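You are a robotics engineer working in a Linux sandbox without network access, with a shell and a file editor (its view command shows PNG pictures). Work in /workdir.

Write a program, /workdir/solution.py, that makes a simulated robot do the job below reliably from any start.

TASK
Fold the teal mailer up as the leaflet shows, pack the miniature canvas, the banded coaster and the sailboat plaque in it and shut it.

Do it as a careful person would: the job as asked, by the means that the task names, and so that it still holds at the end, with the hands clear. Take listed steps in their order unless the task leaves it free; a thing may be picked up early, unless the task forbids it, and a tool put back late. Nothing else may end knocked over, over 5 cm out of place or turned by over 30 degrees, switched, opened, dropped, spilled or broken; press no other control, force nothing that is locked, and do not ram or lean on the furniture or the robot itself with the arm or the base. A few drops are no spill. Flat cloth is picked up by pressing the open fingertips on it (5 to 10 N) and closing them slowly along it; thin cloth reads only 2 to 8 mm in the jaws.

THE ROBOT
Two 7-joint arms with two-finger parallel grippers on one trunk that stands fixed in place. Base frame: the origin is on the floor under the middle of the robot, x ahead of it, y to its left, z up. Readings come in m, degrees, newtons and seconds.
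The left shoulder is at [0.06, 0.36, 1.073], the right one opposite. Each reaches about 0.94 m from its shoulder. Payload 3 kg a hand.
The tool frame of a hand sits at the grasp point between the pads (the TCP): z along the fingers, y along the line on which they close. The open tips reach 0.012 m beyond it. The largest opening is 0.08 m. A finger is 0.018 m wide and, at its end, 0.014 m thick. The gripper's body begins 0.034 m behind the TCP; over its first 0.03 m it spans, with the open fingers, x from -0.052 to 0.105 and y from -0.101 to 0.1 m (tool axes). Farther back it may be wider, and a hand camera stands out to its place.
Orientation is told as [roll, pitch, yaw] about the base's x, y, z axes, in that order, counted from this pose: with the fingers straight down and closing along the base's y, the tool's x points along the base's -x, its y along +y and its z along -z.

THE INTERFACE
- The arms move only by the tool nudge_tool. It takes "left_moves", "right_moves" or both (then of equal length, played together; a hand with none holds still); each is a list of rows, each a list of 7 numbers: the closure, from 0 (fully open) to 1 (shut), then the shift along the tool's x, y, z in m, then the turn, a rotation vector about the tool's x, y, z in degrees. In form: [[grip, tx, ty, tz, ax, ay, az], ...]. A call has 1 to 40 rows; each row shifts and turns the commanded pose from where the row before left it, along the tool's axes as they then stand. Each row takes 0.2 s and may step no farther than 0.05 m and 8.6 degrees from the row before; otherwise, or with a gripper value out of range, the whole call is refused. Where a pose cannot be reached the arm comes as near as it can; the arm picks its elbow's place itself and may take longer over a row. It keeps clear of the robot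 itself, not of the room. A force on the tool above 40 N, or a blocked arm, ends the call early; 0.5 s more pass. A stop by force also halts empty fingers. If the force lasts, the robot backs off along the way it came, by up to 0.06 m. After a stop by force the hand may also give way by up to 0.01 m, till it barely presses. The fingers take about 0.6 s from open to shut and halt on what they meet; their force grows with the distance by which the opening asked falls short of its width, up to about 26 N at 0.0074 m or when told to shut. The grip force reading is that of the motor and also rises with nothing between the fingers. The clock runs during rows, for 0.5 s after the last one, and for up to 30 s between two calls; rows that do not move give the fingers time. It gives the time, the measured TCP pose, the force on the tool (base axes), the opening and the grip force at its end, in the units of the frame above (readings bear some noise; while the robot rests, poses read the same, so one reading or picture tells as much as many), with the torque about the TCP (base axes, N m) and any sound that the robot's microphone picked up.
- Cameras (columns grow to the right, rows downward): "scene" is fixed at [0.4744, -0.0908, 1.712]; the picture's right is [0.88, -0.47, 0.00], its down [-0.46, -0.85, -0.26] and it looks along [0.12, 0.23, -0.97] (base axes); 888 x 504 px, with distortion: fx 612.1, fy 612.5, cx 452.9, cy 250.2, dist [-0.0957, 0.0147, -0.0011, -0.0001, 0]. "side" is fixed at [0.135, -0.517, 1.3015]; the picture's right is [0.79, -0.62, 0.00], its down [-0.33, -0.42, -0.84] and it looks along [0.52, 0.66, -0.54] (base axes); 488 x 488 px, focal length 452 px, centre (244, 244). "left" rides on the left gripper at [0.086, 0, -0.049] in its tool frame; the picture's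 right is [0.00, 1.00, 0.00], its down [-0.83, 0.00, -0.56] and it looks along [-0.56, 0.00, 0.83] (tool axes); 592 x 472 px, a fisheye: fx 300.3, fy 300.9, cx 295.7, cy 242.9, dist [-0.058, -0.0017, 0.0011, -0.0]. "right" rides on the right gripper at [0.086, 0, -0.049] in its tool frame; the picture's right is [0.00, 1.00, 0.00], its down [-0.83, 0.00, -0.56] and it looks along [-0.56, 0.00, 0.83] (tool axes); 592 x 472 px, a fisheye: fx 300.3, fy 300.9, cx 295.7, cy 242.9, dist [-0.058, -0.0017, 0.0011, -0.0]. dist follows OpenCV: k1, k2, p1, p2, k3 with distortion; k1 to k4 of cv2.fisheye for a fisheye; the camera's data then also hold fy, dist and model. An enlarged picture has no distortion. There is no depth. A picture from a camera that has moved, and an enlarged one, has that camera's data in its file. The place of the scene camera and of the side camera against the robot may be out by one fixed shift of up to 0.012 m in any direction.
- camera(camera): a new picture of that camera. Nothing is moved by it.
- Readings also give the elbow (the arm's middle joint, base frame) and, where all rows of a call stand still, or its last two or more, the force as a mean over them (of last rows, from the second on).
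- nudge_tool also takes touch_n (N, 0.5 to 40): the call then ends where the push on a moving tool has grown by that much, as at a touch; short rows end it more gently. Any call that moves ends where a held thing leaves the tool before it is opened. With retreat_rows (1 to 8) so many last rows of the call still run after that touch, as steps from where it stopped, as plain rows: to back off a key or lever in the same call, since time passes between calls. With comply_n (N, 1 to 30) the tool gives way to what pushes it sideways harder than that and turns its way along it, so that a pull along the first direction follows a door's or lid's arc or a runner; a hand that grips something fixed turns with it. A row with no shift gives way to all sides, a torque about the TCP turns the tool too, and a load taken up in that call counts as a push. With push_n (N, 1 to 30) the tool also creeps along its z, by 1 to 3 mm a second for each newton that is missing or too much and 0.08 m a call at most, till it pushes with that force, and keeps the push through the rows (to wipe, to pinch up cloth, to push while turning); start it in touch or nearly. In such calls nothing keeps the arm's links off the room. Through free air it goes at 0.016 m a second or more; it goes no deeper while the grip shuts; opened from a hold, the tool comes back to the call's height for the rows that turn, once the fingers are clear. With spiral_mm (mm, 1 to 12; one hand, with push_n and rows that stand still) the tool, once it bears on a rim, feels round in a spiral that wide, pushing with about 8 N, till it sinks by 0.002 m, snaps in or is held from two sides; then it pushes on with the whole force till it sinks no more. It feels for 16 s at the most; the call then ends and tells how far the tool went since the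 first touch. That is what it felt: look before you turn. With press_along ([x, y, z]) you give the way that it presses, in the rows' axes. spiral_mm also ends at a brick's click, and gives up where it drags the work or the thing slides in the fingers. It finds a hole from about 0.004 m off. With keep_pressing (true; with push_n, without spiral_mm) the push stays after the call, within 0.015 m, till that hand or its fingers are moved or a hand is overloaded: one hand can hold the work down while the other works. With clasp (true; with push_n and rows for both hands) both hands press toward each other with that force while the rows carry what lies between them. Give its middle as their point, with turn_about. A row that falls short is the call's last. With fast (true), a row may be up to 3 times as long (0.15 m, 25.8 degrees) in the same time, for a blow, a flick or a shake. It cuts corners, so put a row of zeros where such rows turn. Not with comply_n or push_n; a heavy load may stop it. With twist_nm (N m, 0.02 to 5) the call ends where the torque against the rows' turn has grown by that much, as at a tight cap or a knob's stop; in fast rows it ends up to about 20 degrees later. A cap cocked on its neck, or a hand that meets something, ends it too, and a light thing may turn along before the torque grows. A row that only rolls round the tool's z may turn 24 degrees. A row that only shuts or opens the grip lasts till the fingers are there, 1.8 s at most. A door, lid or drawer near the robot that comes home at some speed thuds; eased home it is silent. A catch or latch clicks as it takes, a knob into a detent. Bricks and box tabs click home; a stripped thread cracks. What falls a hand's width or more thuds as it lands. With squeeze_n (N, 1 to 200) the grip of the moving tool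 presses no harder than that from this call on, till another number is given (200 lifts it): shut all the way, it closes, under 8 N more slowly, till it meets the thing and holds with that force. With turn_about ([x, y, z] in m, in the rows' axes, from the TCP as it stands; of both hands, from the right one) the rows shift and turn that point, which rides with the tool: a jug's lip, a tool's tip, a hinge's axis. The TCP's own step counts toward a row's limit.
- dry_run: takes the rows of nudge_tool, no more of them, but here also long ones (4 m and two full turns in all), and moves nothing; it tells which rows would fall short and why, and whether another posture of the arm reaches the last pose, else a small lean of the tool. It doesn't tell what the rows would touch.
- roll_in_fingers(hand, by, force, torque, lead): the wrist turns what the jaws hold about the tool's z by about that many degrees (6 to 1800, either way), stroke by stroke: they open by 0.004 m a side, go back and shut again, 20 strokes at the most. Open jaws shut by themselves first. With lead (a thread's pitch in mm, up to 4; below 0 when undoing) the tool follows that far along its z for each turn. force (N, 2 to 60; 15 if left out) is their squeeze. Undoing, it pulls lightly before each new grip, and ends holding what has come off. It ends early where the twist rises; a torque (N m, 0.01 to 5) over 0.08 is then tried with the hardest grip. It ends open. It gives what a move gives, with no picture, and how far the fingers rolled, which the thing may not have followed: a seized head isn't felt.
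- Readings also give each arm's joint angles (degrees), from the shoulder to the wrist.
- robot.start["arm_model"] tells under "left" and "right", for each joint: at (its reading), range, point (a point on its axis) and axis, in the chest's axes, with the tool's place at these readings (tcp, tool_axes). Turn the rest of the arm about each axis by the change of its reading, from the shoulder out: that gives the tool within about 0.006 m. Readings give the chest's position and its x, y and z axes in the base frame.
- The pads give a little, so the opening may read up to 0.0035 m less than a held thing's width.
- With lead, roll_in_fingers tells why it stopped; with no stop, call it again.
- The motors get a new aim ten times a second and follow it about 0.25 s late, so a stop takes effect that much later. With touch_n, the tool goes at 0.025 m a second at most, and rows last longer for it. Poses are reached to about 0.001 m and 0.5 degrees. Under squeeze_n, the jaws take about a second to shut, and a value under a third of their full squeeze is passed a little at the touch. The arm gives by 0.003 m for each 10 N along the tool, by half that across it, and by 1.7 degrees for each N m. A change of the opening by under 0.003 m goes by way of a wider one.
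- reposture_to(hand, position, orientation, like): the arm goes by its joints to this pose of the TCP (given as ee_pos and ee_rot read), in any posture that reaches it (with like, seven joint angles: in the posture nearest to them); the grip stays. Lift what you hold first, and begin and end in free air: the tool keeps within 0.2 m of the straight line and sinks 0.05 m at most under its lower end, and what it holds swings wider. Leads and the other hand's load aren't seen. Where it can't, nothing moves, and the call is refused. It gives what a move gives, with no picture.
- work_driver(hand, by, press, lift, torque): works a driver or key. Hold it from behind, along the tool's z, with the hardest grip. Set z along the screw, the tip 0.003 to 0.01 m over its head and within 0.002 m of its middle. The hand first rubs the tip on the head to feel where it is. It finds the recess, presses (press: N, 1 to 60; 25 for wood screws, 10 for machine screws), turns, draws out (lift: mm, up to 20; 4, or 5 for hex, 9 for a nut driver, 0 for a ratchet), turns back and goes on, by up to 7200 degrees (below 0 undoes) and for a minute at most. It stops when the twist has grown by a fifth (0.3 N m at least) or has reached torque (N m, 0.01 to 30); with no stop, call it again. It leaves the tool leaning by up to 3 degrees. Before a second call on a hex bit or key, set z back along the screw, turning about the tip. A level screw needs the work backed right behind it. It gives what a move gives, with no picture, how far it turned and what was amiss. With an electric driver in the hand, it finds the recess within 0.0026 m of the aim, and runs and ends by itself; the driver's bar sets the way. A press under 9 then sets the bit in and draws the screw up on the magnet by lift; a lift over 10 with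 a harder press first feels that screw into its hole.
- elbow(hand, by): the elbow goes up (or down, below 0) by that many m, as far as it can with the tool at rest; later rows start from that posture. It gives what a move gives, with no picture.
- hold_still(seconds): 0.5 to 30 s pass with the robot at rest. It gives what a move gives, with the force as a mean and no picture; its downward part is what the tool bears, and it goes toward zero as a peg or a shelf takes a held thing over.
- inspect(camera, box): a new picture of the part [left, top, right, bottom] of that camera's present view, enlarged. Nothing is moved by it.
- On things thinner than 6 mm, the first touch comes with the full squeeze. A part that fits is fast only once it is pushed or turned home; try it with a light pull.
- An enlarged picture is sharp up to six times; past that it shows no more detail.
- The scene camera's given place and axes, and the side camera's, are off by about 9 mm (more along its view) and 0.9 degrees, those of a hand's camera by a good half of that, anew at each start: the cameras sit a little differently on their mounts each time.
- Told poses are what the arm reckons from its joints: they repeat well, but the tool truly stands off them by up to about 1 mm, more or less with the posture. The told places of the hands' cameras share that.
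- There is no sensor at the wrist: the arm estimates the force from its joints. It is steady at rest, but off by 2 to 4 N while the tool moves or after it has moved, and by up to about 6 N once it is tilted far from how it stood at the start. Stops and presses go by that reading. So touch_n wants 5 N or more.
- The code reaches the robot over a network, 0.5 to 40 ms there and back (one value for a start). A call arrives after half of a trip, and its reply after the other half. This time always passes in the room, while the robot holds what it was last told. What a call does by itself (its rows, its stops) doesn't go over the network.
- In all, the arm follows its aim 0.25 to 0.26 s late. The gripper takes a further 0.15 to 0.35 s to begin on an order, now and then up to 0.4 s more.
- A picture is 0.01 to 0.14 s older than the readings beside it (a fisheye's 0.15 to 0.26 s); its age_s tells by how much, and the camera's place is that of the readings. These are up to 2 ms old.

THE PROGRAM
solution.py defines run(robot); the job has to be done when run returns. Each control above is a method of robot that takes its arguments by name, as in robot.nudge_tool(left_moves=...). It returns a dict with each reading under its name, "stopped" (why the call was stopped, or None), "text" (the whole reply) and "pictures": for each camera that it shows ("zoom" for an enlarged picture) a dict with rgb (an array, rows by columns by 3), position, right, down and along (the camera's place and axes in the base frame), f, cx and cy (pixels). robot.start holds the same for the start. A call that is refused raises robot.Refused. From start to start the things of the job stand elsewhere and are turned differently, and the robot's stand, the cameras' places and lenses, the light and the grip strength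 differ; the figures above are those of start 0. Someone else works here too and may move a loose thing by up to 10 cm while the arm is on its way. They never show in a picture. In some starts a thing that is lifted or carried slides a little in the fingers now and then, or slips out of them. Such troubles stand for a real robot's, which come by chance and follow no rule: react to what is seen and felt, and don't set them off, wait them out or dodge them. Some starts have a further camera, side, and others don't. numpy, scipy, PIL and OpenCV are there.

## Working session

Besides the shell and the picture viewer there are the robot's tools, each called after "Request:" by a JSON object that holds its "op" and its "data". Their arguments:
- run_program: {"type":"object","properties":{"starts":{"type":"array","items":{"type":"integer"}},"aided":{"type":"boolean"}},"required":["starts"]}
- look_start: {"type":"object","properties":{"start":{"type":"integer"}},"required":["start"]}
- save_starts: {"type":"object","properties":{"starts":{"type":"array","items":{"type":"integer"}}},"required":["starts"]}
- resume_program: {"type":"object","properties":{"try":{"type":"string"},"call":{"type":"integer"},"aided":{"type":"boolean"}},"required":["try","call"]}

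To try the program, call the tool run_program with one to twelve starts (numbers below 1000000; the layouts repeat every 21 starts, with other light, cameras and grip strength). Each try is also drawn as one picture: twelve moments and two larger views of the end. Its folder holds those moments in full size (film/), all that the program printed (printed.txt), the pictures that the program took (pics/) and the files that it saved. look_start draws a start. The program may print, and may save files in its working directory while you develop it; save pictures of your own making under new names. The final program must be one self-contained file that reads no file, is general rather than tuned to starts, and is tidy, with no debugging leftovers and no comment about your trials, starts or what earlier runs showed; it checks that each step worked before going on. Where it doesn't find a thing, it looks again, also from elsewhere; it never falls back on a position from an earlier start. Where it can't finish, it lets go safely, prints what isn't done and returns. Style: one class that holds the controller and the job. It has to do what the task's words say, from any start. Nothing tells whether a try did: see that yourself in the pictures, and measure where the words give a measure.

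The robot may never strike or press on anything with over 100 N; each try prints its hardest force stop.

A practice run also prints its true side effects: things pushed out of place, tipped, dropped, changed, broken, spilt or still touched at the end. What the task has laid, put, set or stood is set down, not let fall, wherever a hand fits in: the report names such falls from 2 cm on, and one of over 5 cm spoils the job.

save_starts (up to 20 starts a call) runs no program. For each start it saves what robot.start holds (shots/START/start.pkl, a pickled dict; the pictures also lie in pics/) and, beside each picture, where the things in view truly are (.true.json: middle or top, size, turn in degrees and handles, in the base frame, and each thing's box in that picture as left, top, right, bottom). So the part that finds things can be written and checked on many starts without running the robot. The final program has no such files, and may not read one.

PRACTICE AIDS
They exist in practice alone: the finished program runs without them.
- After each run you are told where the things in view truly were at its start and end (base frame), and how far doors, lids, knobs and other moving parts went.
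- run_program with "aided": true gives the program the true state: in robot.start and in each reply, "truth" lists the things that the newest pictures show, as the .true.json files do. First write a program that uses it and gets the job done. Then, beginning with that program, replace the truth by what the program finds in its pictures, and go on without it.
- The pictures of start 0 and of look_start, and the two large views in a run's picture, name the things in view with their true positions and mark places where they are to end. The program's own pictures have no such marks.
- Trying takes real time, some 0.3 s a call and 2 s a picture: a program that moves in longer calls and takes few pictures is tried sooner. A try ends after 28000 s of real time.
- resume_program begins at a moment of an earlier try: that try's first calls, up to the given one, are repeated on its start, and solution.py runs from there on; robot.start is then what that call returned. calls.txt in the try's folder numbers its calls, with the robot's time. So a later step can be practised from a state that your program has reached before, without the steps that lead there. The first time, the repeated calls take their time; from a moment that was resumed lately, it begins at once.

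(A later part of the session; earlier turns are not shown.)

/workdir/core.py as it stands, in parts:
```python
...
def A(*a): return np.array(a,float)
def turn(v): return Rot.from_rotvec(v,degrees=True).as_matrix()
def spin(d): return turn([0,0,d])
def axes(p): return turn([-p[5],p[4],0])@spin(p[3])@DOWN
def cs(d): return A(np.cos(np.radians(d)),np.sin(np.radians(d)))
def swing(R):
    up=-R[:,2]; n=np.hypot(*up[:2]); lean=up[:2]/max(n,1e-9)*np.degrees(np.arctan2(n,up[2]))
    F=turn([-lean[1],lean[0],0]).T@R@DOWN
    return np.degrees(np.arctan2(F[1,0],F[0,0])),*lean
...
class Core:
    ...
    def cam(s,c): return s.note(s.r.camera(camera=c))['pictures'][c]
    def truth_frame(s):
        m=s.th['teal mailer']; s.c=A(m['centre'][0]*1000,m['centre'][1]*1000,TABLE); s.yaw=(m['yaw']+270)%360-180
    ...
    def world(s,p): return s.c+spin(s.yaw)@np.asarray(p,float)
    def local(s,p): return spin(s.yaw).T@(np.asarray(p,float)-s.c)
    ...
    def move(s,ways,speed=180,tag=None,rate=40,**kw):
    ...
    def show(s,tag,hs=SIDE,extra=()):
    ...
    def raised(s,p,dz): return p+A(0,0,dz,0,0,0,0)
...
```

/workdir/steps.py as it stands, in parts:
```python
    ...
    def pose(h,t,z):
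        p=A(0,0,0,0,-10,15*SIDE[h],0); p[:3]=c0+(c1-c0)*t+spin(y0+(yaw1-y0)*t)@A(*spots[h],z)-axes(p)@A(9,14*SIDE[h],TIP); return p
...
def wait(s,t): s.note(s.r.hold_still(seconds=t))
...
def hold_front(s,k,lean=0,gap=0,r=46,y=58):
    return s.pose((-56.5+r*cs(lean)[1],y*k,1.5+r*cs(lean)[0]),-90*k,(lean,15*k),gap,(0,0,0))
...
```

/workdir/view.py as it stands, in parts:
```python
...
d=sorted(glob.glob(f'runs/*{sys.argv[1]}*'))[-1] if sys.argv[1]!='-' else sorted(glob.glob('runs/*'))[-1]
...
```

```bash
cd /workdir; tail -2 runs/077_start11/calls.txt; ls runs/077_start11/film; cat view.py; cat geo.py; ls start0/pics; python3 -c "
import json;d=json.load(open('shots/11/pics/000_scene.true.json'))
for t in (d if isinstance(d,list) else d['things']):
    if 'mailer ' not in t['name'] or 'inside' in t['name'] or 'lid' in t['name'] or 'tuck' in t['name']: print(t)"
```

```text
237 270.2 s nudge_tool
238 270.2 s camera
00_212s.png
01_212s.png
02_224s.png
03_224s.png
04_236s.png
05_236s.png
06_248s.png
07_248s.png
08_263s.png
09_263s.png
10_270s.png
11_270s.png
"""view.py RUN item...: f3 = film frame 3, p12 = picture number 12 (p-1 = last); writes v/a.png"""
import sys,glob
from PIL import Image
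d=sorted(glob.glob(f'runs/*{sys.argv[1]}*'))[-1] if sys.argv[1]!='-' else sorted(glob.glob('runs/*'))[-1]
F=sorted(glob.glob(d+'/film/*')); P=[p for p in sorted(glob.glob(d+'/pics/*.png')) if '/000_' not in p]
ims=[Image.open((F if a[0]=='f' else P)[int(a[1:])]).convert('RGB') for a in sys.argv[2:]]
ims=[i.resize((i.width*440//i.height,440)) for i in ims]; rows=[[]]
for i in ims:
    if sum(j.width for j in rows[-1])+i.width>1800: rows.append([])
    rows[-1].append(i)
W=Image.new('RGB',(max(sum(j.width for j in r) for r in rows),440*len(rows)))
for k,r in enumerate(rows):
    x=0
    for i in r: W.paste(i,(x,440*k)); x+=i.width
W.save('v/a.png'); print(d,len(P))
"""offline clearance model: card panels (mailer frame, mm) against a hand"""
from lib import *
def _pan():
    P={}
    def add(n,par,hp,ax,poly): P[n]=(par,A(*hp,1.5),A(*ax,0),np.array(poly,float))
    add('base',None,(0,0),(1,0),[(-56.5,-93),(56.6,-93),(56.6,93),(-56.5,93)])
    add('F','base',(-56.5,0),(0,1),[(-114.5,-90),(-56.5,-90),(-56.5,90),(-114.5,90)])
    add('B','base',(56.6,0),(0,-1),[(114.6,-90),(56.6,-90),(56.6,90),(114.6,90)])
    add('lid','B',(114.6,0),(0,-1),[(114.6,-82),(224,-82),(224,82),(114.6,82)])
    add('tuck','lid',(224,0),(0,-1),[(224,-78),(254,-78),(270,-72),(276,-56),(276,56),(270,72),(254,78),(224,78)])
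    for S,s in (('L',1),('R',-1)):
        m=lambda p:[(x,y*s) for x,y in p]
        add(S+'o','base',(0,93.3*s),(s,0),m([(-58.5,93.3),(58.5,93.3),(58.5,151.3),(-58.5,151.3)]))
        add(S+'t',S+'o',(0,151.3*s),(s,0),m([(-56,151.3),(56,151.3),(56,158.1),(-56,158.1)]))
        add(S+'i',S+'t',(0,158.1*s),(s,0),m([(-54,158.1),(54,158.1),(51,217),(-51,217)]))
        for E,e in (('F',-1),('B',1)):
            add('e'+S+E,E,(0,90*s),(s,0),m([(60*e,90),(113*e,90),(111*e,117),(98*e,142.5),(60*e,142.5)]))
        add('w'+S,'lid',(0,82*s),(s,0),m([(117,82),(121,98),(137,115),(165,131),(200,131),(218,82)]))
    return P
PAN=_pan()
def _pts(poly):
    e=np.vstack([np.linspace(a,b,int(np.linalg.norm(b-a)/3)+2) for a,b in zip(poly,np.roll(poly,-1,0))])
    lo,hi=poly.min(0),poly.max(0); g=np.stack(np.meshgrid(np.arange(lo[0],hi[0],6),np.arange(lo[1],hi[1],6)),-1).reshape(-1,2)
    p=np.vstack([e,g[[cv2.pointPolygonTest(poly.astype(np.float32),tuple(map(float,x)),False)>0 for x in g]]]); return np.c_[p,np.full(len(p),1.5)]
PTS={n:_pts(v[3]) for n,v in PAN.items()}
def fk(q):
    T={}
    for n,(par,hp,ax,_) in PAN.items():
        R,t=T[par] if par else (np.eye(3),np.zeros(3)); r=Rv(ax,q.get(n,0))
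        T[n]=(R@r,R@(hp-r@hp)+t)
    return T
def card(q): return {n:PTS[n]@R.T+t for n,(R,t) in fk(q).items()}
def boxes(w):
    b={'body':(-20,20,-101,101,-100,-34),'small':(-52,-28,-19,19,-85,-46),'cam':(69,106,-15,15,-73,-34),'stalk':(20,70,-6,6,-92,-58),'bulge':(-31,31,-90,90,-140,-90)}
    for s,n in ((1,'+'),(-1,'-')):
        b['tip'+n]=(-9,9,*sorted((s*w/2,s*(w/2+14))),-6,12.4)
        b['neck'+n]=(-9.5,9.5,*sorted((s*(w/2+7),s*(w/2+20))),-20,-6)
        b['root'+n]=(-10.5,10.5,*sorted((s*(w/2+4),s*(w/2+26))),-34,-20)
    return {k:np.array(v,float).reshape(3,2) for k,v in b.items()}
def sdf(P,p,R,w):
    L=(P-p)@R; out={}
    for k,b in boxes(w).items():
        d=np.maximum(b[:,0]-L,L-b[:,1]); out[k]=np.linalg.norm(np.maximum(d,0),axis=1)+np.minimum(d.max(1),0)
    d=np.c_[np.hypot(L[:,0],L[:,1])-50,np.maximum(L[:,2]+103,-290-L[:,2])]; out['wrist']=np.linalg.norm(np.maximum(d,0),axis=1)+np.minimum(d.max(1),0)
    return out
def hand_pts(p,R,w):
    o={}
    for k,b in boxes(w).items():
        o[k]=np.stack(np.meshgrid(*[np.linspace(*a,max(2,int((a[1]-a[0])/12))) for a in b]),-1).reshape(-1,3)@R.T+p
    a,z=np.meshgrid(np.linspace(0,6.28,20),np.linspace(-290,-103,12)); o['wrist']=np.c_[50*np.cos(a).ravel(),50*np.sin(a).ravel(),z.ravel()]@R.T+p
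    return o
def clear(q,p,R,w,skip=(),n=3,other=None):
    C=card(q) if isinstance(q,dict) else q[0]; res=[]
    names=np.concatenate([[k]*len(v) for k,v in C.items()]); P=np.vstack(list(C.values()))
    for k,d in sdf(P,p,R,w).items():
        if not any(k.startswith(s) for s in skip): i=d.argmin(); res.append((round(d[i]-1.5,1),k,str(names[i])))
    for k,v in hand_pts(p,R,w).items():
        if not any(k.startswith(s) for s in skip): res.append((round(v[:,2].min(),1),k,'table'))
    if other:
        for k2,v in hand_pts(*other).items():
            for k,d in sdf(v,p,R,w).items(): res.append((round(d.min(),1),k,'other '+k2))
    return [(float(a),b,c) for a,b,c in sorted(res)[:n]]
def ori(yaw,lx=0,ly=0):
    """hand at yaw, its top leaning lx deg toward +x and ly deg toward +y"""
    m=np.hypot(lx,ly); return (Rv([-ly,lx,0],m) if m else np.eye(3))@rot_of([0,0,yaw])
000_left.json
000_left.png
000_right.json
000_right.png
000_scene.json
000_scene.png
000_side.json
000_side.png
{'name': 'teal mailer', 'centre': [0.391, 0.138, 0.741], 'size': [0.186, 0.113, 0.003], 'yaw': -91.0, 'tilt': 0, 'foot_top_z': [0.74, 0.743], 'box': [334, 224, 438, 312]}
{'name': 'miniature canvas', 'centre': [0.67, -0.128, 0.748], 'size': [0.076, 0.052, 0.017], 'yaw': -156.0, 'tilt': 0, 'foot_top_z': [0.74, 0.757], 'box': [543, 180, 569, 216]}
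{'name': 'teal mailer inside', 'top': [0.395, 0.138, 0.743], 'size': [0.142, 0.086], 'yaw': -91.0}
{'name': 'banded coaster', 'centre': [0.64, -0.042, 0.748], 'size': [0.054, 0.054, 0.016], 'yaw': 84.0, 'tilt': 0, 'foot_top_z': [0.74, 0.756], 'box': [500, 181, 526, 208]}
{'name': 'sailboat plaque', 'centre': [0.455, -0.146, 0.749], 'size': [0.064, 0.03, 0.018], 'yaw': 91.0, 'tilt': 0, 'foot_top_z': [0.74, 0.758], 'box': [507, 282, 542, 308]}
{'name': 'teal mailer left lid wing', 'centre': [0.564, 0.238, 0.741], 'handles': [[0.576, 0.257, 0.741]], 'moves': 'turns', 'axis': [1.0, -0.02, 0.0], 'pivot': [0.56, 0.216, 0.741], 'now': 0.0, 'shut_open': [90.0, 0.0], 'box': [366, 157, 397, 201]}
{'name': 'teal mailer lid', 'centre': [0.56, 0.134, 0.741], 'moves': 'turns', 'axis': [-0.02, -1.0, 0.0], 'pivot': [0.505, 0.136, 0.741], 'now': -0.0, 'shut_open': [90.0, 0.0], 'box': [376, 157, 468, 235]}
{'name': 'holed disc', 'centre': [0.535, 0.459, 0.75], 'size': [0.11, 0.11, 0.02], 'yaw': -90.0, 'tilt': 0, 'foot_top_z': [0.74, 0.76]}
{'name': 'teal mailer tuck flap', 'centre': [0.64, 0.132, 0.741], 'handles': [[0.658, 0.132, 0.741]], 'moves': 'turns', 'axis': [-0.02, -1.0, 0.0], 'pivot': [0.615, 0.133, 0.741], 'now': -0.0, 'shut_open': [90.0, 0.0], 'box': [401, 140, 472, 188]}
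{'name': 'top knob', 'centre': [0.37, 0.464, 0.76], 'size': [0.032, 0.032, 0.022], 'yaw': -90.0, 'tilt': 0, 'foot_top_z': [0.749, 0.771]}
```

View /workdir/runs/077_start11/film.png

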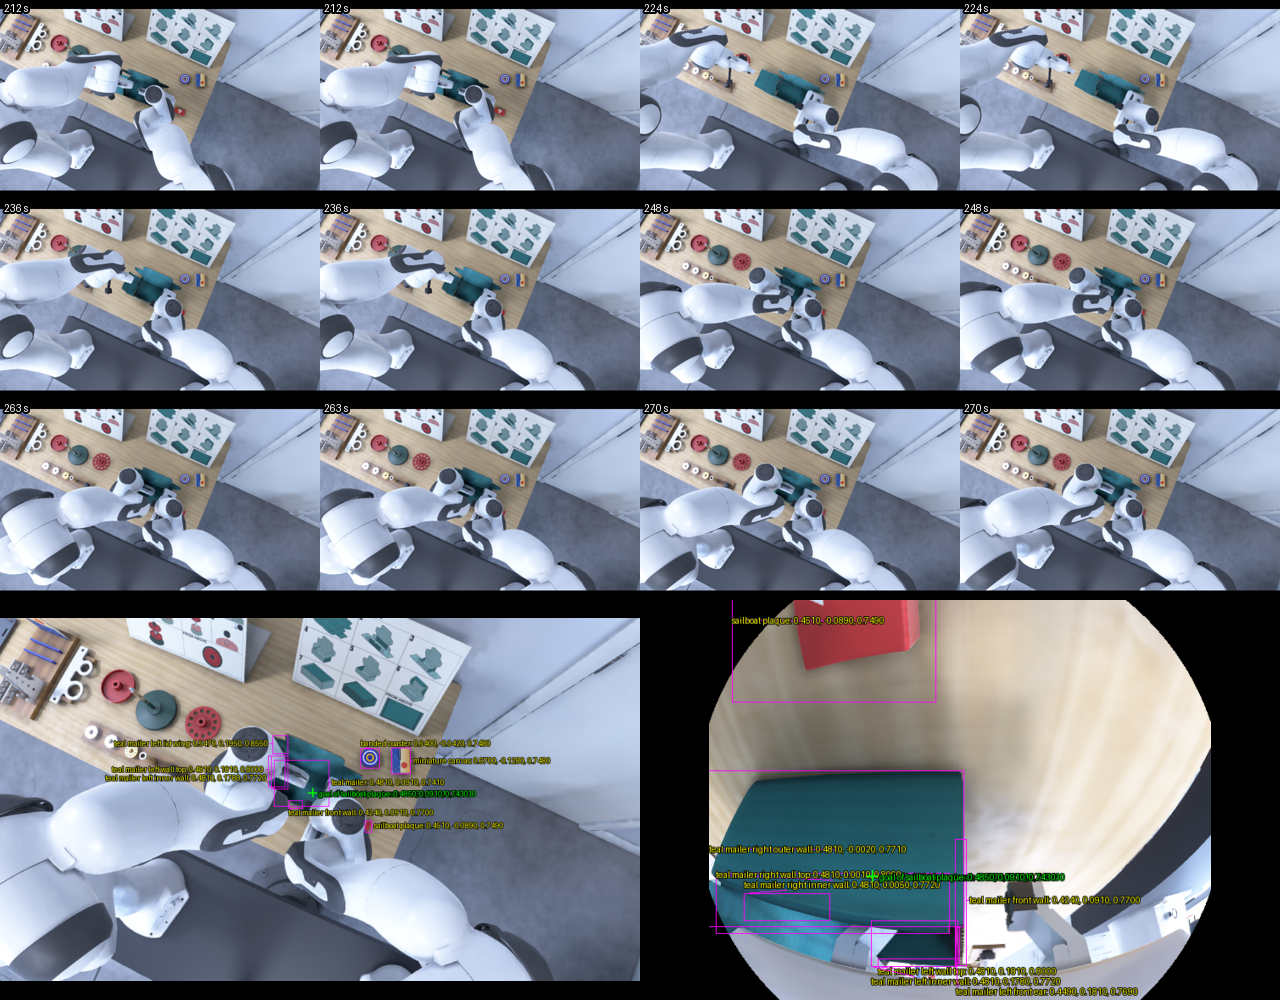

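```bash
cd /workdir
cat >> steps.py <<'E'
def shift(s,k,x,y,yaw=0):
    h=HAND[k]
    s.move({h:[hold_front(s,k,0,40,120),hold_front(s,k,0,40)]}); s.move({h:hold_front(s,k)}); s.c[:2]=x,y; s.yaw=yaw; s.move({h:hold_front(s,k)},80)
    s.move({h:[hold_front(s,k,0,40)]*2+[hold_front(s,k,0,40,130)]}); s.cam('scene'); s.truth_frame()
def pack(s,name,width,turn_,x,y,low=3):
    h=R; t=s.th[name]; yaw=0 if turn_ is None else (t['yaw']+turn_+90)%180-90
    P=lambda z,gap:A(t['centre'][0]*1000,t['centre'][1]*1000,TABLE+TIP+z,yaw,0,0,gap)
    s.move({h:[P(110,80)]}); s.cam(h); t=s.th[name]; s.move({h:[P(30,80),P(low,80)]}); s.move({h:P(low,0)},tag='grip'); s.move({h:P(85,0)}); wait(s,1); s.show('lifted',[h])
    k=np.sign(y); Q=lambda z,gap=0,lean=12,dy=0:s.pose((x,y+dy,z),0,(0,-lean*k),gap,(0,0,TIP+low))
    z0=3.5+width/2*np.sin(np.radians(12))
    s.move({h:[s.pose((x-25,-170,85),0),s.pose((x-5,y,85),0)]}); s.move({h:[Q(60,0,6,-3*k),Q(30,0,12,-3*k),Q(z0+3),Q(z0)]},60,tag='down')
    s.move({h:[Q(z0,width+8)]*3},tag='open'); s.move({h:[Q(30,width+8,12,-4*k),Q(75,width+8,6,-6*k)]}); s.cam(h); t=s.th[name]; print(name,s.local(np.array(t['centre'])*1000),t['yaw']-s.yaw,t['tilt'])
    if turn_ is None:
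        s.move({h:[s.pose((x-42,y,40),0,(0,-12*k)),s.pose((x-42,y,12),0,(0,-12*k))]}); s.move({h:s.pose((21-36,y,12),0,(0,-12*k))},40,tag='pushed'); s.move({h:[s.pose((-22,y,14),0,(0,-12*k)),s.pose((-22,y,85),0)]})
        s.cam(h); print(s.local(np.array(s.th[name]['centre'])*1000))
    s.move({h:s.pose((-40,-150,110),0,(0,0),80)})
E
cat > solution.py <<'E'
import sys; sys.path.insert(0,'/workdir')
from steps import *
@guarded
def run(s):
    s.cam('left'); s.cam('scene'); s.truth_frame(); s.joints=False
    s.move({L:[s.pose((-10,100,130),0,(-5,10),60),s.pose((-30,330,200),0,(0,10),60)]})
    s.move({R:hold_front(s,-1)}); s.c[:2]=480,190; s.yaw=0; s.move({R:hold_front(s,-1)},80)
    s.move({R:[hold_front(s,-1,0,40)]*2+[hold_front(s,-1,0,40,130)]}); s.move({R:s.pose((-90,-400,200),0)}); s.cam('scene'); s.truth_frame()
    pack(s,'banded coaster',54,None,7,-36); pack(s,'sailboat plaque',64,90,-24,-30); pack(s,'miniature canvas',52,0,4,37)
    s.cam(R); s.cam('scene')
E
```

```text
(no output)
```

Request:
{"op": "resume_program", "data": {"try": "077_start11", "call": 238, "aided": true}}

```text
start 11: the program ran to its end; ended at 334 s after 50 calls; force stops 4, the hardest at 48 N; side effects: none; picture: runs/078_start11/film.png
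truly, at the start (base frame, m): teal mailer middle [0.391, 0.138, 0.741], turned -91.0 degrees; miniature canvas middle [0.67, -0.128, 0.748], turned -156.0 degrees; teal mailer inside top [0.395, 0.138, 0.743], turned -91.0 degrees; banded coaster middle [0.64, -0.042, 0.748], turned 84.0 degrees; sailboat plaque middle [0.455, -0.146, 0.749], turned 91.0 degrees; teal mailer left back ear middle [0.478, 0.251, 0.741], turned to 0.0 degrees (shut 90.0, open 0.0); teal mailer left lid wing middle [0.564, 0.238, 0.741], turned to 0.0 degrees (shut 90.0, open 0.0); teal mailer left wall top middle [0.394, 0.293, 0.741], turned to 0.0 degrees (shut 90.0, open 0.0); teal mailer left outer wall middle [0.394, 0.261, 0.741], turned to -0.0 degrees (shut 90.0, open 0.0); teal mailer left inner wall middle [0.395, 0.325, 0.741], turned to 0.0 degrees (shut 90.0, open 0.0); teal mailer back wall middle [0.476, 0.136, 0.741], turned to -0.0 degrees (shut 90.0, open 0.0); teal mailer lid middle [0.56, 0.134, 0.741], turned to -0.0 degrees (shut 90.0, open 0.0); holed disc middle [0.535, 0.459, 0.75], turned -90.0 degrees; teal mailer tuck flap middle [0.64, 0.132, 0.741], turned to -0.0 degrees (shut 90.0, open 0.0); top knob middle [0.37, 0.464, 0.76], turned -90.0 degrees; teal mailer left front ear middle [0.309, 0.255, 0.741], turned to -0.0 degrees (shut 90.0, open 0.0)
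truly, at the end (base frame, m): teal mailer middle [0.364, 0.333, 0.741], turned -94.0 degrees; miniature canvas middle [0.486, 0.234, 0.748], turned -174.0 degrees; teal mailer inside top [0.368, 0.333, 0.743], turned -94.0 degrees; banded coaster middle [0.493, 0.161, 0.748], turned 85.0 degrees; sailboat plaque middle [0.448, 0.161, 0.749], turned 93.0 degrees; teal mailer left lid wing middle [0.401, 0.434, 0.845], turned to -1.2 degrees (shut 90.0, open 0.0); teal mailer tuck flap middle [0.348, 0.334, 0.91], turned to 1.1 degrees (shut 90.0, open 0.0); teal mailer lid middle [0.394, 0.331, 0.844], turned to 39.7 degrees (shut 90.0, open 0.0); teal mailer left wall top middle [0.371, 0.423, 0.8], turned to 85.1 degrees (shut 90.0, open 0.0); teal mailer left back ear middle [0.405, 0.421, 0.771], turned to 89.5 degrees (shut 90.0, open 0.0); teal mailer right lid wing middle [0.386, 0.228, 0.845], turned to 1.4 degrees (shut 90.0, open 0.0); teal mailer left inner wall middle [0.371, 0.419, 0.772], turned to 94.1 degrees (shut 90.0, open 0.0); teal mailer left outer wall middle [0.371, 0.427, 0.771], turned to 89.5 degrees (shut 90.0, open 0.0); teal mailer back wall middle [0.423, 0.329, 0.771], turned to 85.4 degrees (shut 90.0, open 0.0); teal mailer left front ear middle [0.339, 0.425, 0.769], turned to 89.5 degrees (shut 90.0, open 0.0); spacer tube middle [0.37, 0.538, 0.787], turned -90.0 degrees
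truly, parts that move: teal mailer left back ear turns from 90 (shut) to 0 (open) degrees: 0 at the start, 0 to 89.5 on the way, 89.5 at the end; teal mailer left lid wing turns from 90 (shut) to 0 (open) degrees: 0 at the start, -3.5 to 0 on the way, -1.2 at the end; teal mailer left wall top turns from 90 (shut) to 0 (open) degrees: 0 at the start, 0 to 90.9 on the way, 85.1 at the end; teal mailer left outer wall turns from 90 (shut) to 0 (open) degrees: -0 at the start, -0 to 90.2 on the way, 89.5 at the end; teal mailer left inner wall turns from 90 (shut) to 0 (open) degrees: 0 at the start, 0 to 109.8 on the way, 94.1 at the end; teal mailer back wall turns from 90 (shut) to 0 (open) degrees: -0 at the start, -0 to 85.7 on the way, 85.4 at the end; teal mailer lid turns from 90 (shut) to 0 (open) degrees: -0 at the start, -0 to 75.9 on the way, 39.7 at the end; teal mailer tuck flap turns from 90 (shut) to 0 (open) degrees: -0 at the start, -0 to 1.4 on the way, 1.1 at the end
[286] grip |R [ 159 -231 3] F[-1 0 0] op52.1 | Lo=90 Lt=85 Ro=90 Rt=82 Ri=98 eRB=90 M[0, 0, 1] 0/0
[289] lifted |R [ 159 -232 85] F[-1 0 -1] op52.1 | M[0, 0, 1] 0/0
[294] down |R [ 13 -33 32] F[ 8 -8 35] op52.1 err[ 6.4 1.6 19.6 0.6 2.8 -2.6] | B=83 Rt=83 eLF=90 eRF=90 lid=76 wL=-4 wR=-5 M[-75, 86, 46] -12/53
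[294] open |R [ 13 -33 32] F[0 1 0] op51.8 err[ 7.1 2.2 19.7 1.2 3.8 -3. ] | lid=63 wL=-1 wR=1 M[-84, 93, 47] -14/56 stopped in row 2 (right hand): the force on the tool passed its limit at 42 N (the readings are from after the stop); the commanded pose is now the me
banded coaster [ 12. -27.   8.] 86.0 0
[297] None |R [-27 -27 50] F[-1 -1 2] op0.0 err[ 8.1 7.9 38.3 -0.2 -0.7 -3.9] | lid=38 M[-94, 94, 3] -1/1 stopped in row 3 (right hand): the force on the tool passed its limit at 48 N (the readings are from after the stop); the commanded pose is now the me
[299] pushed |R [-10 -30 29] F[ 3 3 31] op0.0 err[ 4.7 5.9 17. -0.4 0.7 -2.7] | Rt=88 Ri=91 lid=75 M[-100, 96, 22] 5/22
[299] None |R [-11 -28 30] F[0 2 4] op0.8 err[ 11.3 9.5 -55.3 -0.8 0.4 8.3] | F=89 lid=60 M[-95, 101, 2] 12/0 stopped in row 2 (right hand): the force on the tool passed its limit at 46 N (the readings are from after the stop); the commanded pose is now the me
[ 12. -27.   8.]
[305] grip |R [ -31 -279 3] F[0 2 0] op63.3 | Li=94 lid=40 M[-98, 95, 1] 10/0
[308] lifted |R [ -30 -279 85] F[-1 1 -2] op63.3 | M[-98, 95, 1] 10/0
[312] down |R [-24 -27 20] F[-2 1 14] op63.6 err[-0.5 2.7 6.8 0.2 -0.3 -0.6] | B=86 M[-119, 136, 1] 10/0
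[314] open |R [-24 -30 10] F[-3 1 10] op71.1 err[ 0. -0.9 -2.7 0.2 0.4 -0.4] | M[-119, 136, 1] 10/0
sailboat plaque [-33. -29.   9.] 93.0 0
[321] grip |R [ 189 -318 2] F[-1 1 -1] op51.5 | M[-119, 136, 1] 10/0
[324] lifted |R [ 189 -318 85] F[ 0 0 -2] op51.5 | M[-119, 136, 1] 10/0
[329] down |R [ 6 37 24] F[-3 -5 19] op51.5 err[ 1.8 0.6 12.3 0.1 1. 0.5] | lid=67 wR=3 M[-120, 136, 2] 10/0
[330] open |R [ 7 42 25] F[-1 0 1] op63.3 err[ 2.5 5.5 13.1 -0.3 -0.4 1.1] | lid=61 wR=7 M[-118, 151, 11] 6/6 stopped in row 3 (right hand): the force on the tool passed its limit at 45 N (the readings are from after the stop); the commanded pose is now the me
miniature canvas [ 5. 44.  8.] -174.0 0
```

```bash
cd /workdir; python3 - <<'E'
t=open('steps.py').read()
t=t.replace("s.move({h:P(85,0)}); wait(s,1); s.show('lifted',[h])","s.move({h:P(32,0)}); wait(s,1); s.show('lifted',[h])")
t=t.replace("s.move({h:[s.pose((x-25,-170,85),0),s.pose((x-5,y,85),0)]})","s.move({h:[s.pose((-20,-270,32),0),s.pose((-20,-190,32),0),s.pose((-20,-160,76),0),s.pose((min(x,0),y,76),0)]})")
t=t.replace("s.move({h:s.pose((-40,-150,110),0,(0,0),80)})","s.move({h:[s.pose((-25,y,90),0,(0,0),80),s.pose((-40,-280,110),0,(0,0),80)]})")
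open('steps.py','w').write(t)
E
```

```text
(no output)
```

Request:
{"op": "resume_program", "data": {"try": "077_start11", "call": 238, "aided": true}}

```text
start 11: the program ran to its end; ended at 335 s after 50 calls; force stops 0; side effects: none; picture: runs/079_start11/film.png
truly, at the start (base frame, m): teal mailer middle [0.391, 0.138, 0.741], turned -91.0 degrees; miniature canvas middle [0.67, -0.128, 0.748], turned -156.0 degrees; teal mailer inside top [0.395, 0.138, 0.743], turned -91.0 degrees; banded coaster middle [0.64, -0.042, 0.748], turned 84.0 degrees; sailboat plaque middle [0.455, -0.146, 0.749], turned 91.0 degrees; teal mailer left back ear middle [0.478, 0.251, 0.741], turned to 0.0 degrees (shut 90.0, open 0.0); teal mailer left lid wing middle [0.564, 0.238, 0.741], turned to 0.0 degrees (shut 90.0, open 0.0); teal mailer left wall top middle [0.394, 0.293, 0.741], turned to 0.0 degrees (shut 90.0, open 0.0); teal mailer left outer wall middle [0.394, 0.261, 0.741], turned to -0.0 degrees (shut 90.0, open 0.0); teal mailer left inner wall middle [0.395, 0.325, 0.741], turned to 0.0 degrees (shut 90.0, open 0.0); teal mailer back wall middle [0.476, 0.136, 0.741], turned to -0.0 degrees (shut 90.0, open 0.0); teal mailer lid middle [0.56, 0.134, 0.741], turned to -0.0 degrees (shut 90.0, open 0.0); holed disc middle [0.535, 0.459, 0.75], turned -90.0 degrees; teal mailer tuck flap middle [0.64, 0.132, 0.741], turned to -0.0 degrees (shut 90.0, open 0.0); top knob middle [0.37, 0.464, 0.76], turned -90.0 degrees; teal mailer left front ear middle [0.309, 0.255, 0.741], turned to -0.0 degrees (shut 90.0, open 0.0)
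truly, at the end (base frame, m): teal mailer middle [0.481, 0.192, 0.741], turned -90.0 degrees; miniature canvas middle [0.485, 0.225, 0.751], turned 180.0 degrees; teal mailer inside top [0.485, 0.192, 0.743], turned -90.0 degrees; banded coaster middle [0.502, 0.153, 0.751], turned 82.0 degrees; sailboat plaque middle [0.457, 0.157, 0.752], turned 91.0 degrees; teal mailer left lid wing middle [0.546, 0.295, 0.855], turned to -1.3 degrees (shut 90.0, open 0.0); teal mailer right wall top middle [0.481, 0.101, 0.8], turned to 81.6 degrees (shut 90.0, open 0.0); teal mailer right lid wing middle [0.548, 0.089, 0.855], turned to -1.3 degrees (shut 90.0, open 0.0); teal mailer left wall top middle [0.48, 0.282, 0.8], turned to 85.2 degrees (shut 90.0, open 0.0); teal mailer right front ear middle [0.45, 0.101, 0.769], turned to 89.5 degrees (shut 90.0, open 0.0); teal mailer right outer wall middle [0.481, 0.098, 0.771], turned to 89.6 degrees (shut 90.0, open 0.0); top knob middle [0.37, 0.464, 0.76], turned -90.0 degrees; teal mailer right inner wall middle [0.481, 0.105, 0.772], turned to 97.6 degrees (shut 90.0, open 0.0); spacer tube middle [0.37, 0.538, 0.787], turned -90.0 degrees; teal mailer right back ear middle [0.516, 0.102, 0.772], turned to 89.5 degrees (shut 90.0, open 0.0); holed disc middle [0.535, 0.459, 0.75], turned -90.0 degrees
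truly, parts that move: teal mailer left back ear turns from 90 (shut) to 0 (open) degrees: 0 at the start, 0 to 0 on the way, 0 at the end; teal mailer left lid wing turns from 90 (shut) to 0 (open) degrees: 0 at the start, -1.3 to 0 on the way, -1.3 at the end; teal mailer left wall top turns from 90 (shut) to 0 (open) degrees: 0 at the start, 0 to 85.2 on the way, 85.2 at the end; teal mailer left outer wall turns from 90 (shut) to 0 (open) degrees: -0 at the start, -0 to 89.5 on the way, 89.5 at the end; teal mailer left inner wall turns from 90 (shut) to 0 (open) degrees: 0 at the start, 0 to 94.1 on the way, 94.1 at the end; teal mailer back wall turns from 90 (shut) to 0 (open) degrees: -0 at the start, -0 to 84.2 on the way, 84.2 at the end; teal mailer lid turns from 90 (shut) to 0 (open) degrees: -0 at the start, -0 to 2.3 on the way, 2.3 at the end; teal mailer tuck flap turns from 90 (shut) to 0 (open) degrees: -0 at the start, -0 to 0.2 on the way, 0.2 at the end
[286] grip |R [ 159 -232 3] F[0 0 0] op52.1 | Lo=90 Lt=85 Ro=90 Rt=82 Ri=98 eRB=90 M[0, 0, 1] 0/0
[289] lifted |R [ 158 -232 32] F[ 0 0 -1] op52.1 | M[0, 0, 1] 0/0
[294] down |R [ 7 -35 12] F[0 0 1] op52.1 | F=89 B=84 Li=94 eRF=90 lid=2 M[0, 0, 1] 0/0
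[295] open |R [ 7 -35 12] F[ 0 -1 2] op61.9 | M[0, 2, 1] 0/0
banded coaster [  7. -35.  11.] 83.0 0
[299] pushed |R [-15 -36 12] F[-1 1 0] op0.0 | eLF=90 M[0, 2, 1] 0/0
[ 20. -35.  11.]
[306] grip |R [ -30 -279 3] F[0 1 0] op63.3 | M[0, 2, 1] 0/0
[308] lifted |R [ -30 -279 32] F[0 0 0] op63.3 | M[0, 2, 1] 0/0
[313] down |R [-24 -30 14] F[0 0 1] op63.3 | M[0, 2, 1] 0/0
[314] open |R [-24 -29 13] F[-1 0 4] op72.2 | M[0, 2, 1] 0/0
sailboat plaque [-24. -32.  12.] 91.0 0
[322] grip |R [ 189 -318 2] F[ 0 0 -1] op51.5 | M[0, 2, 1] 0/0
[324] lifted |R [ 189 -318 33] F[ 0 0 -2] op51.5 | M[0, 2, 1] 0/0
[330] down |R [ 4 37 12] F[-1 0 -1] op51.5 | M[0, 2, 1] 0/0
[331] open |R [ 4 36 12] F[-1 0 -1] op60.2 | M[0, 2, 1] 0/0
miniature canvas [ 4. 35. 11.] 180.0 0
```

```bash
cd /workdir; tail -1 runs/079_start11/calls.txt
cat >> steps.py <<'E'
def turned(s,p,at,by):
    Q=turn(spin(s.yaw)@by); o=s.world(at); y,lx,ly=swing(Q@axes(p))
    return A(*(o+Q@(p[:3]-o)),p[3]+(y-p[3]+180)%360-180,lx,ly,p[6])
def lid_point(th,u,v,y,B=88):
    x,z=A(56.6,1.5)+58*cs(B)+u*cs(90+th)+v*cs(180+th); return A(x,y,z)
def wing_pinch(s,k,w,gap=0,out=0,th=-3.5,B=84):
    p=s.pose(lid_point(th,74,0,114*k,B),-90*k,(0,35*k),gap,(0,0,out))
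    return turned(s,turned(s,p,lid_point(th,74,0,82*k,B),A(0,0,w*k)),lid_point(th,74,0,0,B),A(0,-th,0))
def wing_push(s,k,w,th=0,v=49,u=78,off=0):
    return s.pose(lid_point(th,u,v*cs(w)[1],k*(83.5+v*cs(w)[0]+off)),-90*k,(0,50*k),0,(-9,0,TIP))
def both(f): return {HAND[k]:f(k) for k in (1,-1)}
def wings(s):
    s.move(both(lambda k:[wing_pinch(s,k,0,50,70),wing_pinch(s,k,0,50)]),tag='at')
    s.move(both(lambda k:wing_pinch(s,k,0))); s.cam(L); s.cam(R); s.show('pinch')
    s.move(both(lambda k:[wing_pinch(s,k,w) for w in (15,30,42,52)]),60); s.cam(L); s.cam(R); s.show('bent')
    s.move(both(lambda k:[wing_pinch(s,k,38),wing_pinch(s,k,24),wing_pinch(s,k,24,30),wing_pinch(s,k,24,30,45)]),60); s.cam(L); s.cam(R); s.cam('scene'); s.show('free')
    s.move(both(lambda k:[wing_push(s,k,22,-3,off=22)]*2)); s.joints=False
    for w,v in ((30,49),(50,46),(70,40),(90,36),(102,34)): s.move(both(lambda k:wing_push(s,k,w,0,v)),50); s.cam(L); s.cam(R); s.show('in')
    for th in (15,30,45,54): s.move(both(lambda k:wing_push(s,k,102,th,34)),50); s.cam(L); s.cam(R); s.show('lid')
    s.move(both(lambda k:[wing_push(s,k,102,54,34,off=15),s.raised(wing_push(s,k,102,54,34,off=80),60)]),60); s.cam(L); s.cam(R); s.cam('scene'); s.show('off')
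E
cat > solution.py <<'E'
import sys; sys.path.insert(0,'/workdir')
from steps import *
@guarded
def run(s):
    s.cam('left'); s.cam('scene'); s.truth_frame()
    shift(s,-1,480,100)
    s.move({R:s.pose((-20,-220,200),90,(0,-20),50),L:s.pose((20,240,220),-90,(0,20),50)})
    wings(s)
E
```

```text
288 334.9 s camera
```

Request:
{"op": "resume_program", "data": {"try": "079_start11", "call": 288, "aided": true}}

```text
start 11: the program ran to its end; ended at 369 s after 51 calls; force stops 1, the hardest at 54 N; side effects: none; picture: runs/080_start11/film.png
truly, at the start (base frame, m): teal mailer middle [0.391, 0.138, 0.741], turned -91.0 degrees; miniature canvas middle [0.67, -0.128, 0.748], turned -156.0 degrees; teal mailer inside top [0.395, 0.138, 0.743], turned -91.0 degrees; banded coaster middle [0.64, -0.042, 0.748], turned 84.0 degrees; sailboat plaque middle [0.455, -0.146, 0.749], turned 91.0 degrees; teal mailer left back ear middle [0.478, 0.251, 0.741], turned to 0.0 degrees (shut 90.0, open 0.0); teal mailer left lid wing middle [0.564, 0.238, 0.741], turned to 0.0 degrees (shut 90.0, open 0.0); teal mailer left wall top middle [0.394, 0.293, 0.741], turned to 0.0 degrees (shut 90.0, open 0.0); teal mailer left outer wall middle [0.394, 0.261, 0.741], turned to -0.0 degrees (shut 90.0, open 0.0); teal mailer left inner wall middle [0.395, 0.325, 0.741], turned to 0.0 degrees (shut 90.0, open 0.0); teal mailer back wall middle [0.476, 0.136, 0.741], turned to -0.0 degrees (shut 90.0, open 0.0); teal mailer lid middle [0.56, 0.134, 0.741], turned to -0.0 degrees (shut 90.0, open 0.0); holed disc middle [0.535, 0.459, 0.75], turned -90.0 degrees; teal mailer tuck flap middle [0.64, 0.132, 0.741], turned to -0.0 degrees (shut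 90.0, open 0.0); top knob middle [0.37, 0.464, 0.76], turned -90.0 degrees; teal mailer left front ear middle [0.309, 0.255, 0.741], turned to -0.0 degrees (shut 90.0, open 0.0)
truly, at the end (base frame, m): teal mailer middle [0.5, 0.101, 0.741], turned -92.0 degrees; miniature canvas middle [0.501, 0.134, 0.751], turned 176.0 degrees; teal mailer inside top [0.504, 0.1, 0.743], turned -92.0 degrees; banded coaster middle [0.517, 0.061, 0.751], turned 79.0 degrees; sailboat plaque middle [0.467, 0.068, 0.752], turned 88.0 degrees; teal mailer right lid wing middle [0.54, -0.003, 0.853], turned to 22.6 degrees (shut 90.0, open 0.0); teal mailer left lid wing middle [0.548, 0.2, 0.853], turned to 23.2 degrees (shut 90.0, open 0.0); teal mailer right wall top middle [0.496, 0.01, 0.799], turned to 91.0 degrees (shut 90.0, open 0.0); teal mailer left wall top middle [0.503, 0.191, 0.799], turned to 91.2 degrees (shut 90.0, open 0.0); teal mailer left front ear middle [0.472, 0.192, 0.769], turned to 89.5 degrees (shut 90.0, open 0.0); teal mailer right front ear middle [0.464, 0.012, 0.769], turned to 89.5 degrees (shut 90.0, open 0.0); teal mailer right outer wall middle [0.496, 0.007, 0.771], turned to 89.5 degrees (shut 90.0, open 0.0); teal mailer left outer wall middle [0.503, 0.194, 0.771], turned to 89.5 degrees (shut 90.0, open 0.0); teal mailer right inner wall middle [0.496, 0.014, 0.771], turned to 88.3 degrees (shut 90.0, open 0.0); teal mailer left inner wall middle [0.503, 0.187, 0.771], turned to 88.1 degrees (shut 90.0, open 0.0); teal mailer right back ear middle [0.531, 0.009, 0.772], turned to 89.5 degrees (shut 90.0, open 0.0)
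truly, parts that move: teal mailer left back ear turns from 90 (shut) to 0 (open) degrees: 0 at the start, 0 to 89.4 on the way, 89.4 at the end; teal mailer left lid wing turns from 90 (shut) to 0 (open) degrees: 0 at the start, -1.3 to 51.9 on the way, 23.2 at the end; teal mailer left wall top turns from 90 (shut) to 0 (open) degrees: 0 at the start, 0 to 91.2 on the way, 91.2 at the end; teal mailer left outer wall turns from 90 (shut) to 0 (open) degrees: -0 at the start, -0 to 89.5 on the way, 89.5 at the end; teal mailer left inner wall turns from 90 (shut) to 0 (open) degrees: 0 at the start, 0 to 94.1 on the way, 88.1 at the end; teal mailer back wall turns from 90 (shut) to 0 (open) degrees: -0 at the start, -0 to 84.2 on the way, 84.1 at the end; teal mailer lid turns from 90 (shut) to 0 (open) degrees: -0 at the start, -0 to 36.4 on the way, 16.3 at the end; teal mailer tuck flap turns from 90 (shut) to 0 (open) degrees: -0 at the start, -0 to 0.2 on the way, 0.2 at the end
[348] at |L [ 66 107 124] F[-1 -1 -1] op50.4 q[ 125 -31 -117 137 16 29 -99] |R [ 67 -107 124] F[-1 1 -2] op49.8 q[ -4 27 36 124 43 24 -100] | Lo=90 Lt=85 Li=94 Ro=90 Rt=82 Ri=98 eRB=90 lid=2 M[0, 0, 1] 0/0
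[350] pinch |L [ 67 107 122] F[-1 -1 0] op2.8 q[ 125 -31 -117 137 16 29 -98] |R [ 66 -106 122] F[-1 1 -1] op2.5 q[ -3 28 36 124 42 24 -99] | eLB=89 M[0, 1, 2] 0/0
[352] bent |L [ 47 97 124] F[-2 -6 0] op2.8 q[ 132 -28 -109 152 44 -17 -70] |R [ 47 -97 124] F[-2 3 2] op2.8 q[ 17 26 32 128 73 -15 -72] | wL=52 wR=50 M[0, 0, 2] -1/0
[356] free |L [ 48 129 161] F[-2 0 0] op29.7 q[105 -22 -95 149 32 15 -89] |R [ 48 -128 160] F[-2 2 -2] op29.7 q[ -5 17 42 135 58 10 -87] | wL=23 wR=23 M[2, -1, 1] -1/0
[358] in |L [ 34 131 131] F[-3 0 0] op0.0 |R [ 34 -132 130] F[-2 2 -1] op0.0 | eLF=90 M[2, 0, 1] -1/0
[359] in |L [ 23 119 131] F[-3 0 0] op0.0 |R [ 24 -119 130] F[-2 2 -2] op0.0 | M[2, 0, 1] -1/0
[360] in |L [ 21 103 131] F[-4 -1 0] op0.0 |R [ 20 -103 130] F[-2 0 -2] op0.0 | M[2, 0, 1] -1/0
[361] in |L [ 23 90 130] F[-3 -1 -1] op0.0 |R [ 23 -89 131] F[-2 0 -2] op0.0 | M[2, 0, 1] -1/0
[362] in |L [ 26 82 130] F[-2 -1 -1] op0.0 |R [ 25 -83 130] F[-2 1 -1] op0.0 | M[2, 0, 1] -1/0
[363] lid |L [ 7 83 121] F[-2 1 5] op0.0 |R [ 6 -82 123] F[-3 1 7] op0.0 | M[3, 0, 3] -1/2
[364] lid |L [ -9 82 103] F[-4 1 2] op0.0 |R [ -9 -82 101] F[-1 -1 4] op0.0 | lid=30 wL=34 wR=36 M[18, 0, 1] -1/0
[365] lid |L [-16 86 90] F[ 1 5 19] op0.0 |R [-16 -86 90] F[ 4 -9 19] op0.0 | F=89 Lt=91 Li=88 Rt=91 Ri=89 lid=36 M[18, 0, 1] -1/0
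[366] None |L [-16 88 87] F[-2 1 3] op8.7 err[ 7.8 6.1 15.8 -0.3 -2.5 -1.3] |R [-15 -88 88] F[0 0 1] op0.0 err[ 8.5 -6.1 17.1 0.1 -2.1 0.9] | lid=33 wL=37 M[22, 0, 1] -2/0 stopped in row 3 (left hand): the force on the tool passed its limit at 54 N (the readings are from after the stop); the commanded pose is now the mea
[366] lid |L [-16 88 87] F[-2 1 3] op8.7 |R [-15 -88 88] F[0 0 1] op0.0 | B=84 M[22, 0, 1] -2/0
[369] off |L [-24 162 129] F[-2 -1 0] op0.0 |R [ -24 -162 130] F[-1 3 -4] op0.0 | eRF=90 wL=23 wR=23 M[20, 1, 1] -2/0
```

```bash
cd /workdir; grep " 35[5-8]\.. s" runs/080_start11/calls.txt
cat >> steps.py <<'E'
def wing_push(s,k,w,th=0,v=49,u=78,off=0,B=84):
    return s.pose(lid_point(th,u,v*cs(w)[1],k*(83.5+49*cs(w)[0]*(w<90)+v*cs(w)[0]*(w>90)+off),B),-90*k,(0,50*k),0,(-9,0,TIP))
def wings_in(s):
    s.move(both(lambda k:[wing_push(s,k,22,-3.5,40,off=14)]*2)); s.joints=False
    for w,v in ((30,42),(50,42),(70,40),(90,38),(102,36)): s.move(both(lambda k:wing_push(s,k,w,-3.5,v)),50); s.cam(L); s.cam(R); s.show('in')
    for th in (15,30,45,54): s.move(both(lambda k:wing_push(s,k,102,th,36,B=88)),50); s.cam(L); s.cam(R); s.show('lid')
    s.move(both(lambda k:[wing_push(s,k,102,54,36,off=15,B=88),s.raised(wing_push(s,k,102,54,36,off=80,B=88),60)]),60); s.cam(L); s.cam(R); s.cam('scene'); s.show('off')
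E
cat > solution.py <<'E'
import sys; sys.path.insert(0,'/workdir')
from steps import *
@guarded
def run(s):
    s.cam('left'); s.cam('scene'); s.truth_frame()
    wings_in(s)
E
```

```text
304 355.5 s nudge_tool
305 355.5 s camera
306 355.6 s camera
307 355.6 s camera
308 357.3 s nudge_tool
309 358.4 s nudge_tool
310 358.4 s camera
311 358.4 s camera
```

Request:
{"op": "resume_program", "data": {"try": "080_start11", "call": 307, "aided": true}}

```text
start 11: the program ran to its end; ended at 369 s after 34 calls; force stops 0; side effects: none; picture: runs/081_start11/film.png
truly, at the start (base frame, m): teal mailer middle [0.391, 0.138, 0.741], turned -91.0 degrees; miniature canvas middle [0.67, -0.128, 0.748], turned -156.0 degrees; teal mailer inside top [0.395, 0.138, 0.743], turned -91.0 degrees; banded coaster middle [0.64, -0.042, 0.748], turned 84.0 degrees; sailboat plaque middle [0.455, -0.146, 0.749], turned 91.0 degrees; teal mailer left back ear middle [0.478, 0.251, 0.741], turned to 0.0 degrees (shut 90.0, open 0.0); teal mailer left lid wing middle [0.564, 0.238, 0.741], turned to 0.0 degrees (shut 90.0, open 0.0); teal mailer left wall top middle [0.394, 0.293, 0.741], turned to 0.0 degrees (shut 90.0, open 0.0); teal mailer left outer wall middle [0.394, 0.261, 0.741], turned to -0.0 degrees (shut 90.0, open 0.0); teal mailer left inner wall middle [0.395, 0.325, 0.741], turned to 0.0 degrees (shut 90.0, open 0.0); teal mailer back wall middle [0.476, 0.136, 0.741], turned to -0.0 degrees (shut 90.0, open 0.0); teal mailer lid middle [0.56, 0.134, 0.741], turned to -0.0 degrees (shut 90.0, open 0.0); holed disc middle [0.535, 0.459, 0.75], turned -90.0 degrees; teal mailer tuck flap middle [0.64, 0.132, 0.741], turned to -0.0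 degrees (shut 90.0, open 0.0); top knob middle [0.37, 0.464, 0.76], turned -90.0 degrees; teal mailer left front ear middle [0.309, 0.255, 0.741], turned to -0.0 degrees (shut 90.0, open 0.0)
truly, at the end (base frame, m): teal mailer middle [0.481, 0.098, 0.741], turned -90.0 degrees; miniature canvas middle [0.485, 0.132, 0.751], turned 180.0 degrees; teal mailer inside top [0.485, 0.098, 0.743], turned -90.0 degrees; banded coaster middle [0.503, 0.061, 0.751], turned 81.0 degrees; sailboat plaque middle [0.456, 0.065, 0.752], turned 91.0 degrees; teal mailer left lid wing middle [0.526, 0.193, 0.856], turned to 53.6 degrees (shut 90.0, open 0.0); teal mailer right lid wing middle [0.527, 0.004, 0.856], turned to 52.8 degrees (shut 90.0, open 0.0); teal mailer right wall top middle [0.482, 0.008, 0.8], turned to 81.6 degrees (shut 90.0, open 0.0); teal mailer left wall top middle [0.48, 0.188, 0.8], turned to 85.1 degrees (shut 90.0, open 0.0); teal mailer right outer wall middle [0.482, 0.005, 0.771], turned to 89.5 degrees (shut 90.0, open 0.0); teal mailer left outer wall middle [0.48, 0.192, 0.771], turned to 89.5 degrees (shut 90.0, open 0.0); teal mailer left front ear middle [0.448, 0.188, 0.769], turned to 89.5 degrees (shut 90.0, open 0.0); teal mailer right inner wall middle [0.482, 0.012, 0.772], turned to 97.6 degrees (shut 90.0, open 0.0); teal mailer left inner wall middle [0.48, 0.185, 0.772], turned to 94.1 degrees (shut 90.0, open 0.0); teal mailer left back ear middle [0.514, 0.189, 0.771], turned to 89.5 degrees (shut 90.0, open 0.0); teal mailer right back ear middle [0.516, 0.008, 0.771], turned to 89.5 degrees (shut 90.0, open 0.0)
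truly, parts that move: teal mailer left back ear turns from 90 (shut) to 0 (open) degrees: 0 at the start, 0 to 89.5 on the way, 89.5 at the end; teal mailer left lid wing turns from 90 (shut) to 0 (open) degrees: 0 at the start, -1.3 to 101.6 on the way, 53.6 at the end; teal mailer left wall top turns from 90 (shut) to 0 (open) degrees: 0 at the start, 0 to 85.2 on the way, 85.1 at the end; teal mailer left outer wall turns from 90 (shut) to 0 (open) degrees: -0 at the start, -0 to 89.5 on the way, 89.5 at the end; teal mailer left inner wall turns from 90 (shut) to 0 (open) degrees: 0 at the start, 0 to 94.1 on the way, 94.1 at the end; teal mailer back wall turns from 90 (shut) to 0 (open) degrees: -0 at the start, -0 to 85.3 on the way, 85.3 at the end; teal mailer lid turns from 90 (shut) to 0 (open) degrees: -0 at the start, -0 to 3.3 on the way, 3.3 at the end; teal mailer tuck flap turns from 90 (shut) to 0 (open) degrees: -0 at the start, -0 to 0.2 on the way, 0.2 at the end
[358] in |L [ 47 132 132] F[-4 2 1] op0.0 |R [ 46 -132 132] F[-2 1 0] op0.0 | Lo=90 Lt=85 Li=94 Ro=90 Rt=82 Ri=98 eLB=89 eRF=90 eRB=89 wL=26 wR=24 M[1, 0, 2] 0/0
[359] in |L [ 35 121 132] F[-3 1 0] op0.0 |R [ 36 -122 133] F[-2 -1 1] op0.0 | eLF=90 wL=48 wR=46 M[2, 0, 4] 0/3
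[360] in |L [ 30 106 133] F[-4 1 0] op0.0 |R [ 29 -106 132] F[-2 -2 0] op0.0 | wL=70 wR=69 M[3, 1, 5] 0/4
[361] in |L [ 30 90 133] F[-2 1 0] op0.0 |R [ 30 -88 133] F[-2 -1 -1] op0.0 | lid=3 wL=90 wR=89 M[5, 1, 6] 0/4
[362] in |L [ 32 82 132] F[-3 1 1] op0.0 |R [ 33 -83 133] F[-2 -1 1] op0.0 | wL=102 wR=98 M[6, 0, 6] 1/5
[363] lid |L [ 5 81 119] F[-2 0 2] op0.0 |R [ 4 -81 119] F[-1 0 0] op0.0 | M[2, 0, 1] 1/0
[364] lid |L [-11 82 102] F[-3 0 0] op0.0 |R [-11 -81 102] F[ 0 2 -2] op0.0 | wL=58 wR=61 M[-1, -1, 1] 1/0
[365] lid |L [-21 82 82] F[-3 -2 0] op0.0 |R [-21 -82 83] F[-1 0 -1] op0.0 | F=89 B=85 M[-1, -1, 1] 1/0
[366] lid |L [-25 82 71] F[-2 -1 0] op0.0 |R [-26 -82 71] F[-2 0 -1] op0.0 | M[-1, -1, 1] 1/0
[369] off |L [-25 161 129] F[-2 -1 0] op0.0 |R [ -24 -162 129] F[-1 3 -4] op0.0 | wL=54 wR=53 M[-1, -1, 1] 1/0
```

```bash
cd /workdir
cat >> steps.py <<'E'
def wing_clamp(s,k,y,v,gap,th=-3.5,B=84,u=70):
    """v: where the front pad stands ahead of the lid"""
    return s.pose(lid_point(th,u,v-gap/2,y*k,B),-90*k,(0,68*k),gap,(0,0,TIP))
def wings_crease(s):
    W=lambda *a:both(lambda k:wing_clamp(s,k,*a))
    s.move(both(lambda k:[wing_clamp(s,k,150,9,48)]*2),tag='at'); s.joints=False
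    for a in ((130,10,48),(118,25,48),(102,36,48),(86,39,48),(72,36,42),(60,31,36),(50,27,31)): s.move(W(*a),50); s.cam(L); s.cam(R); s.show('in')
    s.joints=True
    s.move(both(lambda k:[wing_clamp(s,k,50,8,20)*A(1,1,1,1,1,1,0)]*10),50); s.cam(L); s.cam(R); s.show('clamp')
    s.move(both(lambda k:[wing_clamp(s,k,52,33,40),wing_clamp(s,k,70,38,48),wing_clamp(s,k,130,38,48)]),60); s.cam(L); s.cam(R); s.cam('scene'); s.show('off')
E
sed -i 's/wings_in(s)/wings_crease(s)/' solution.py
```

```text
(no output)
```

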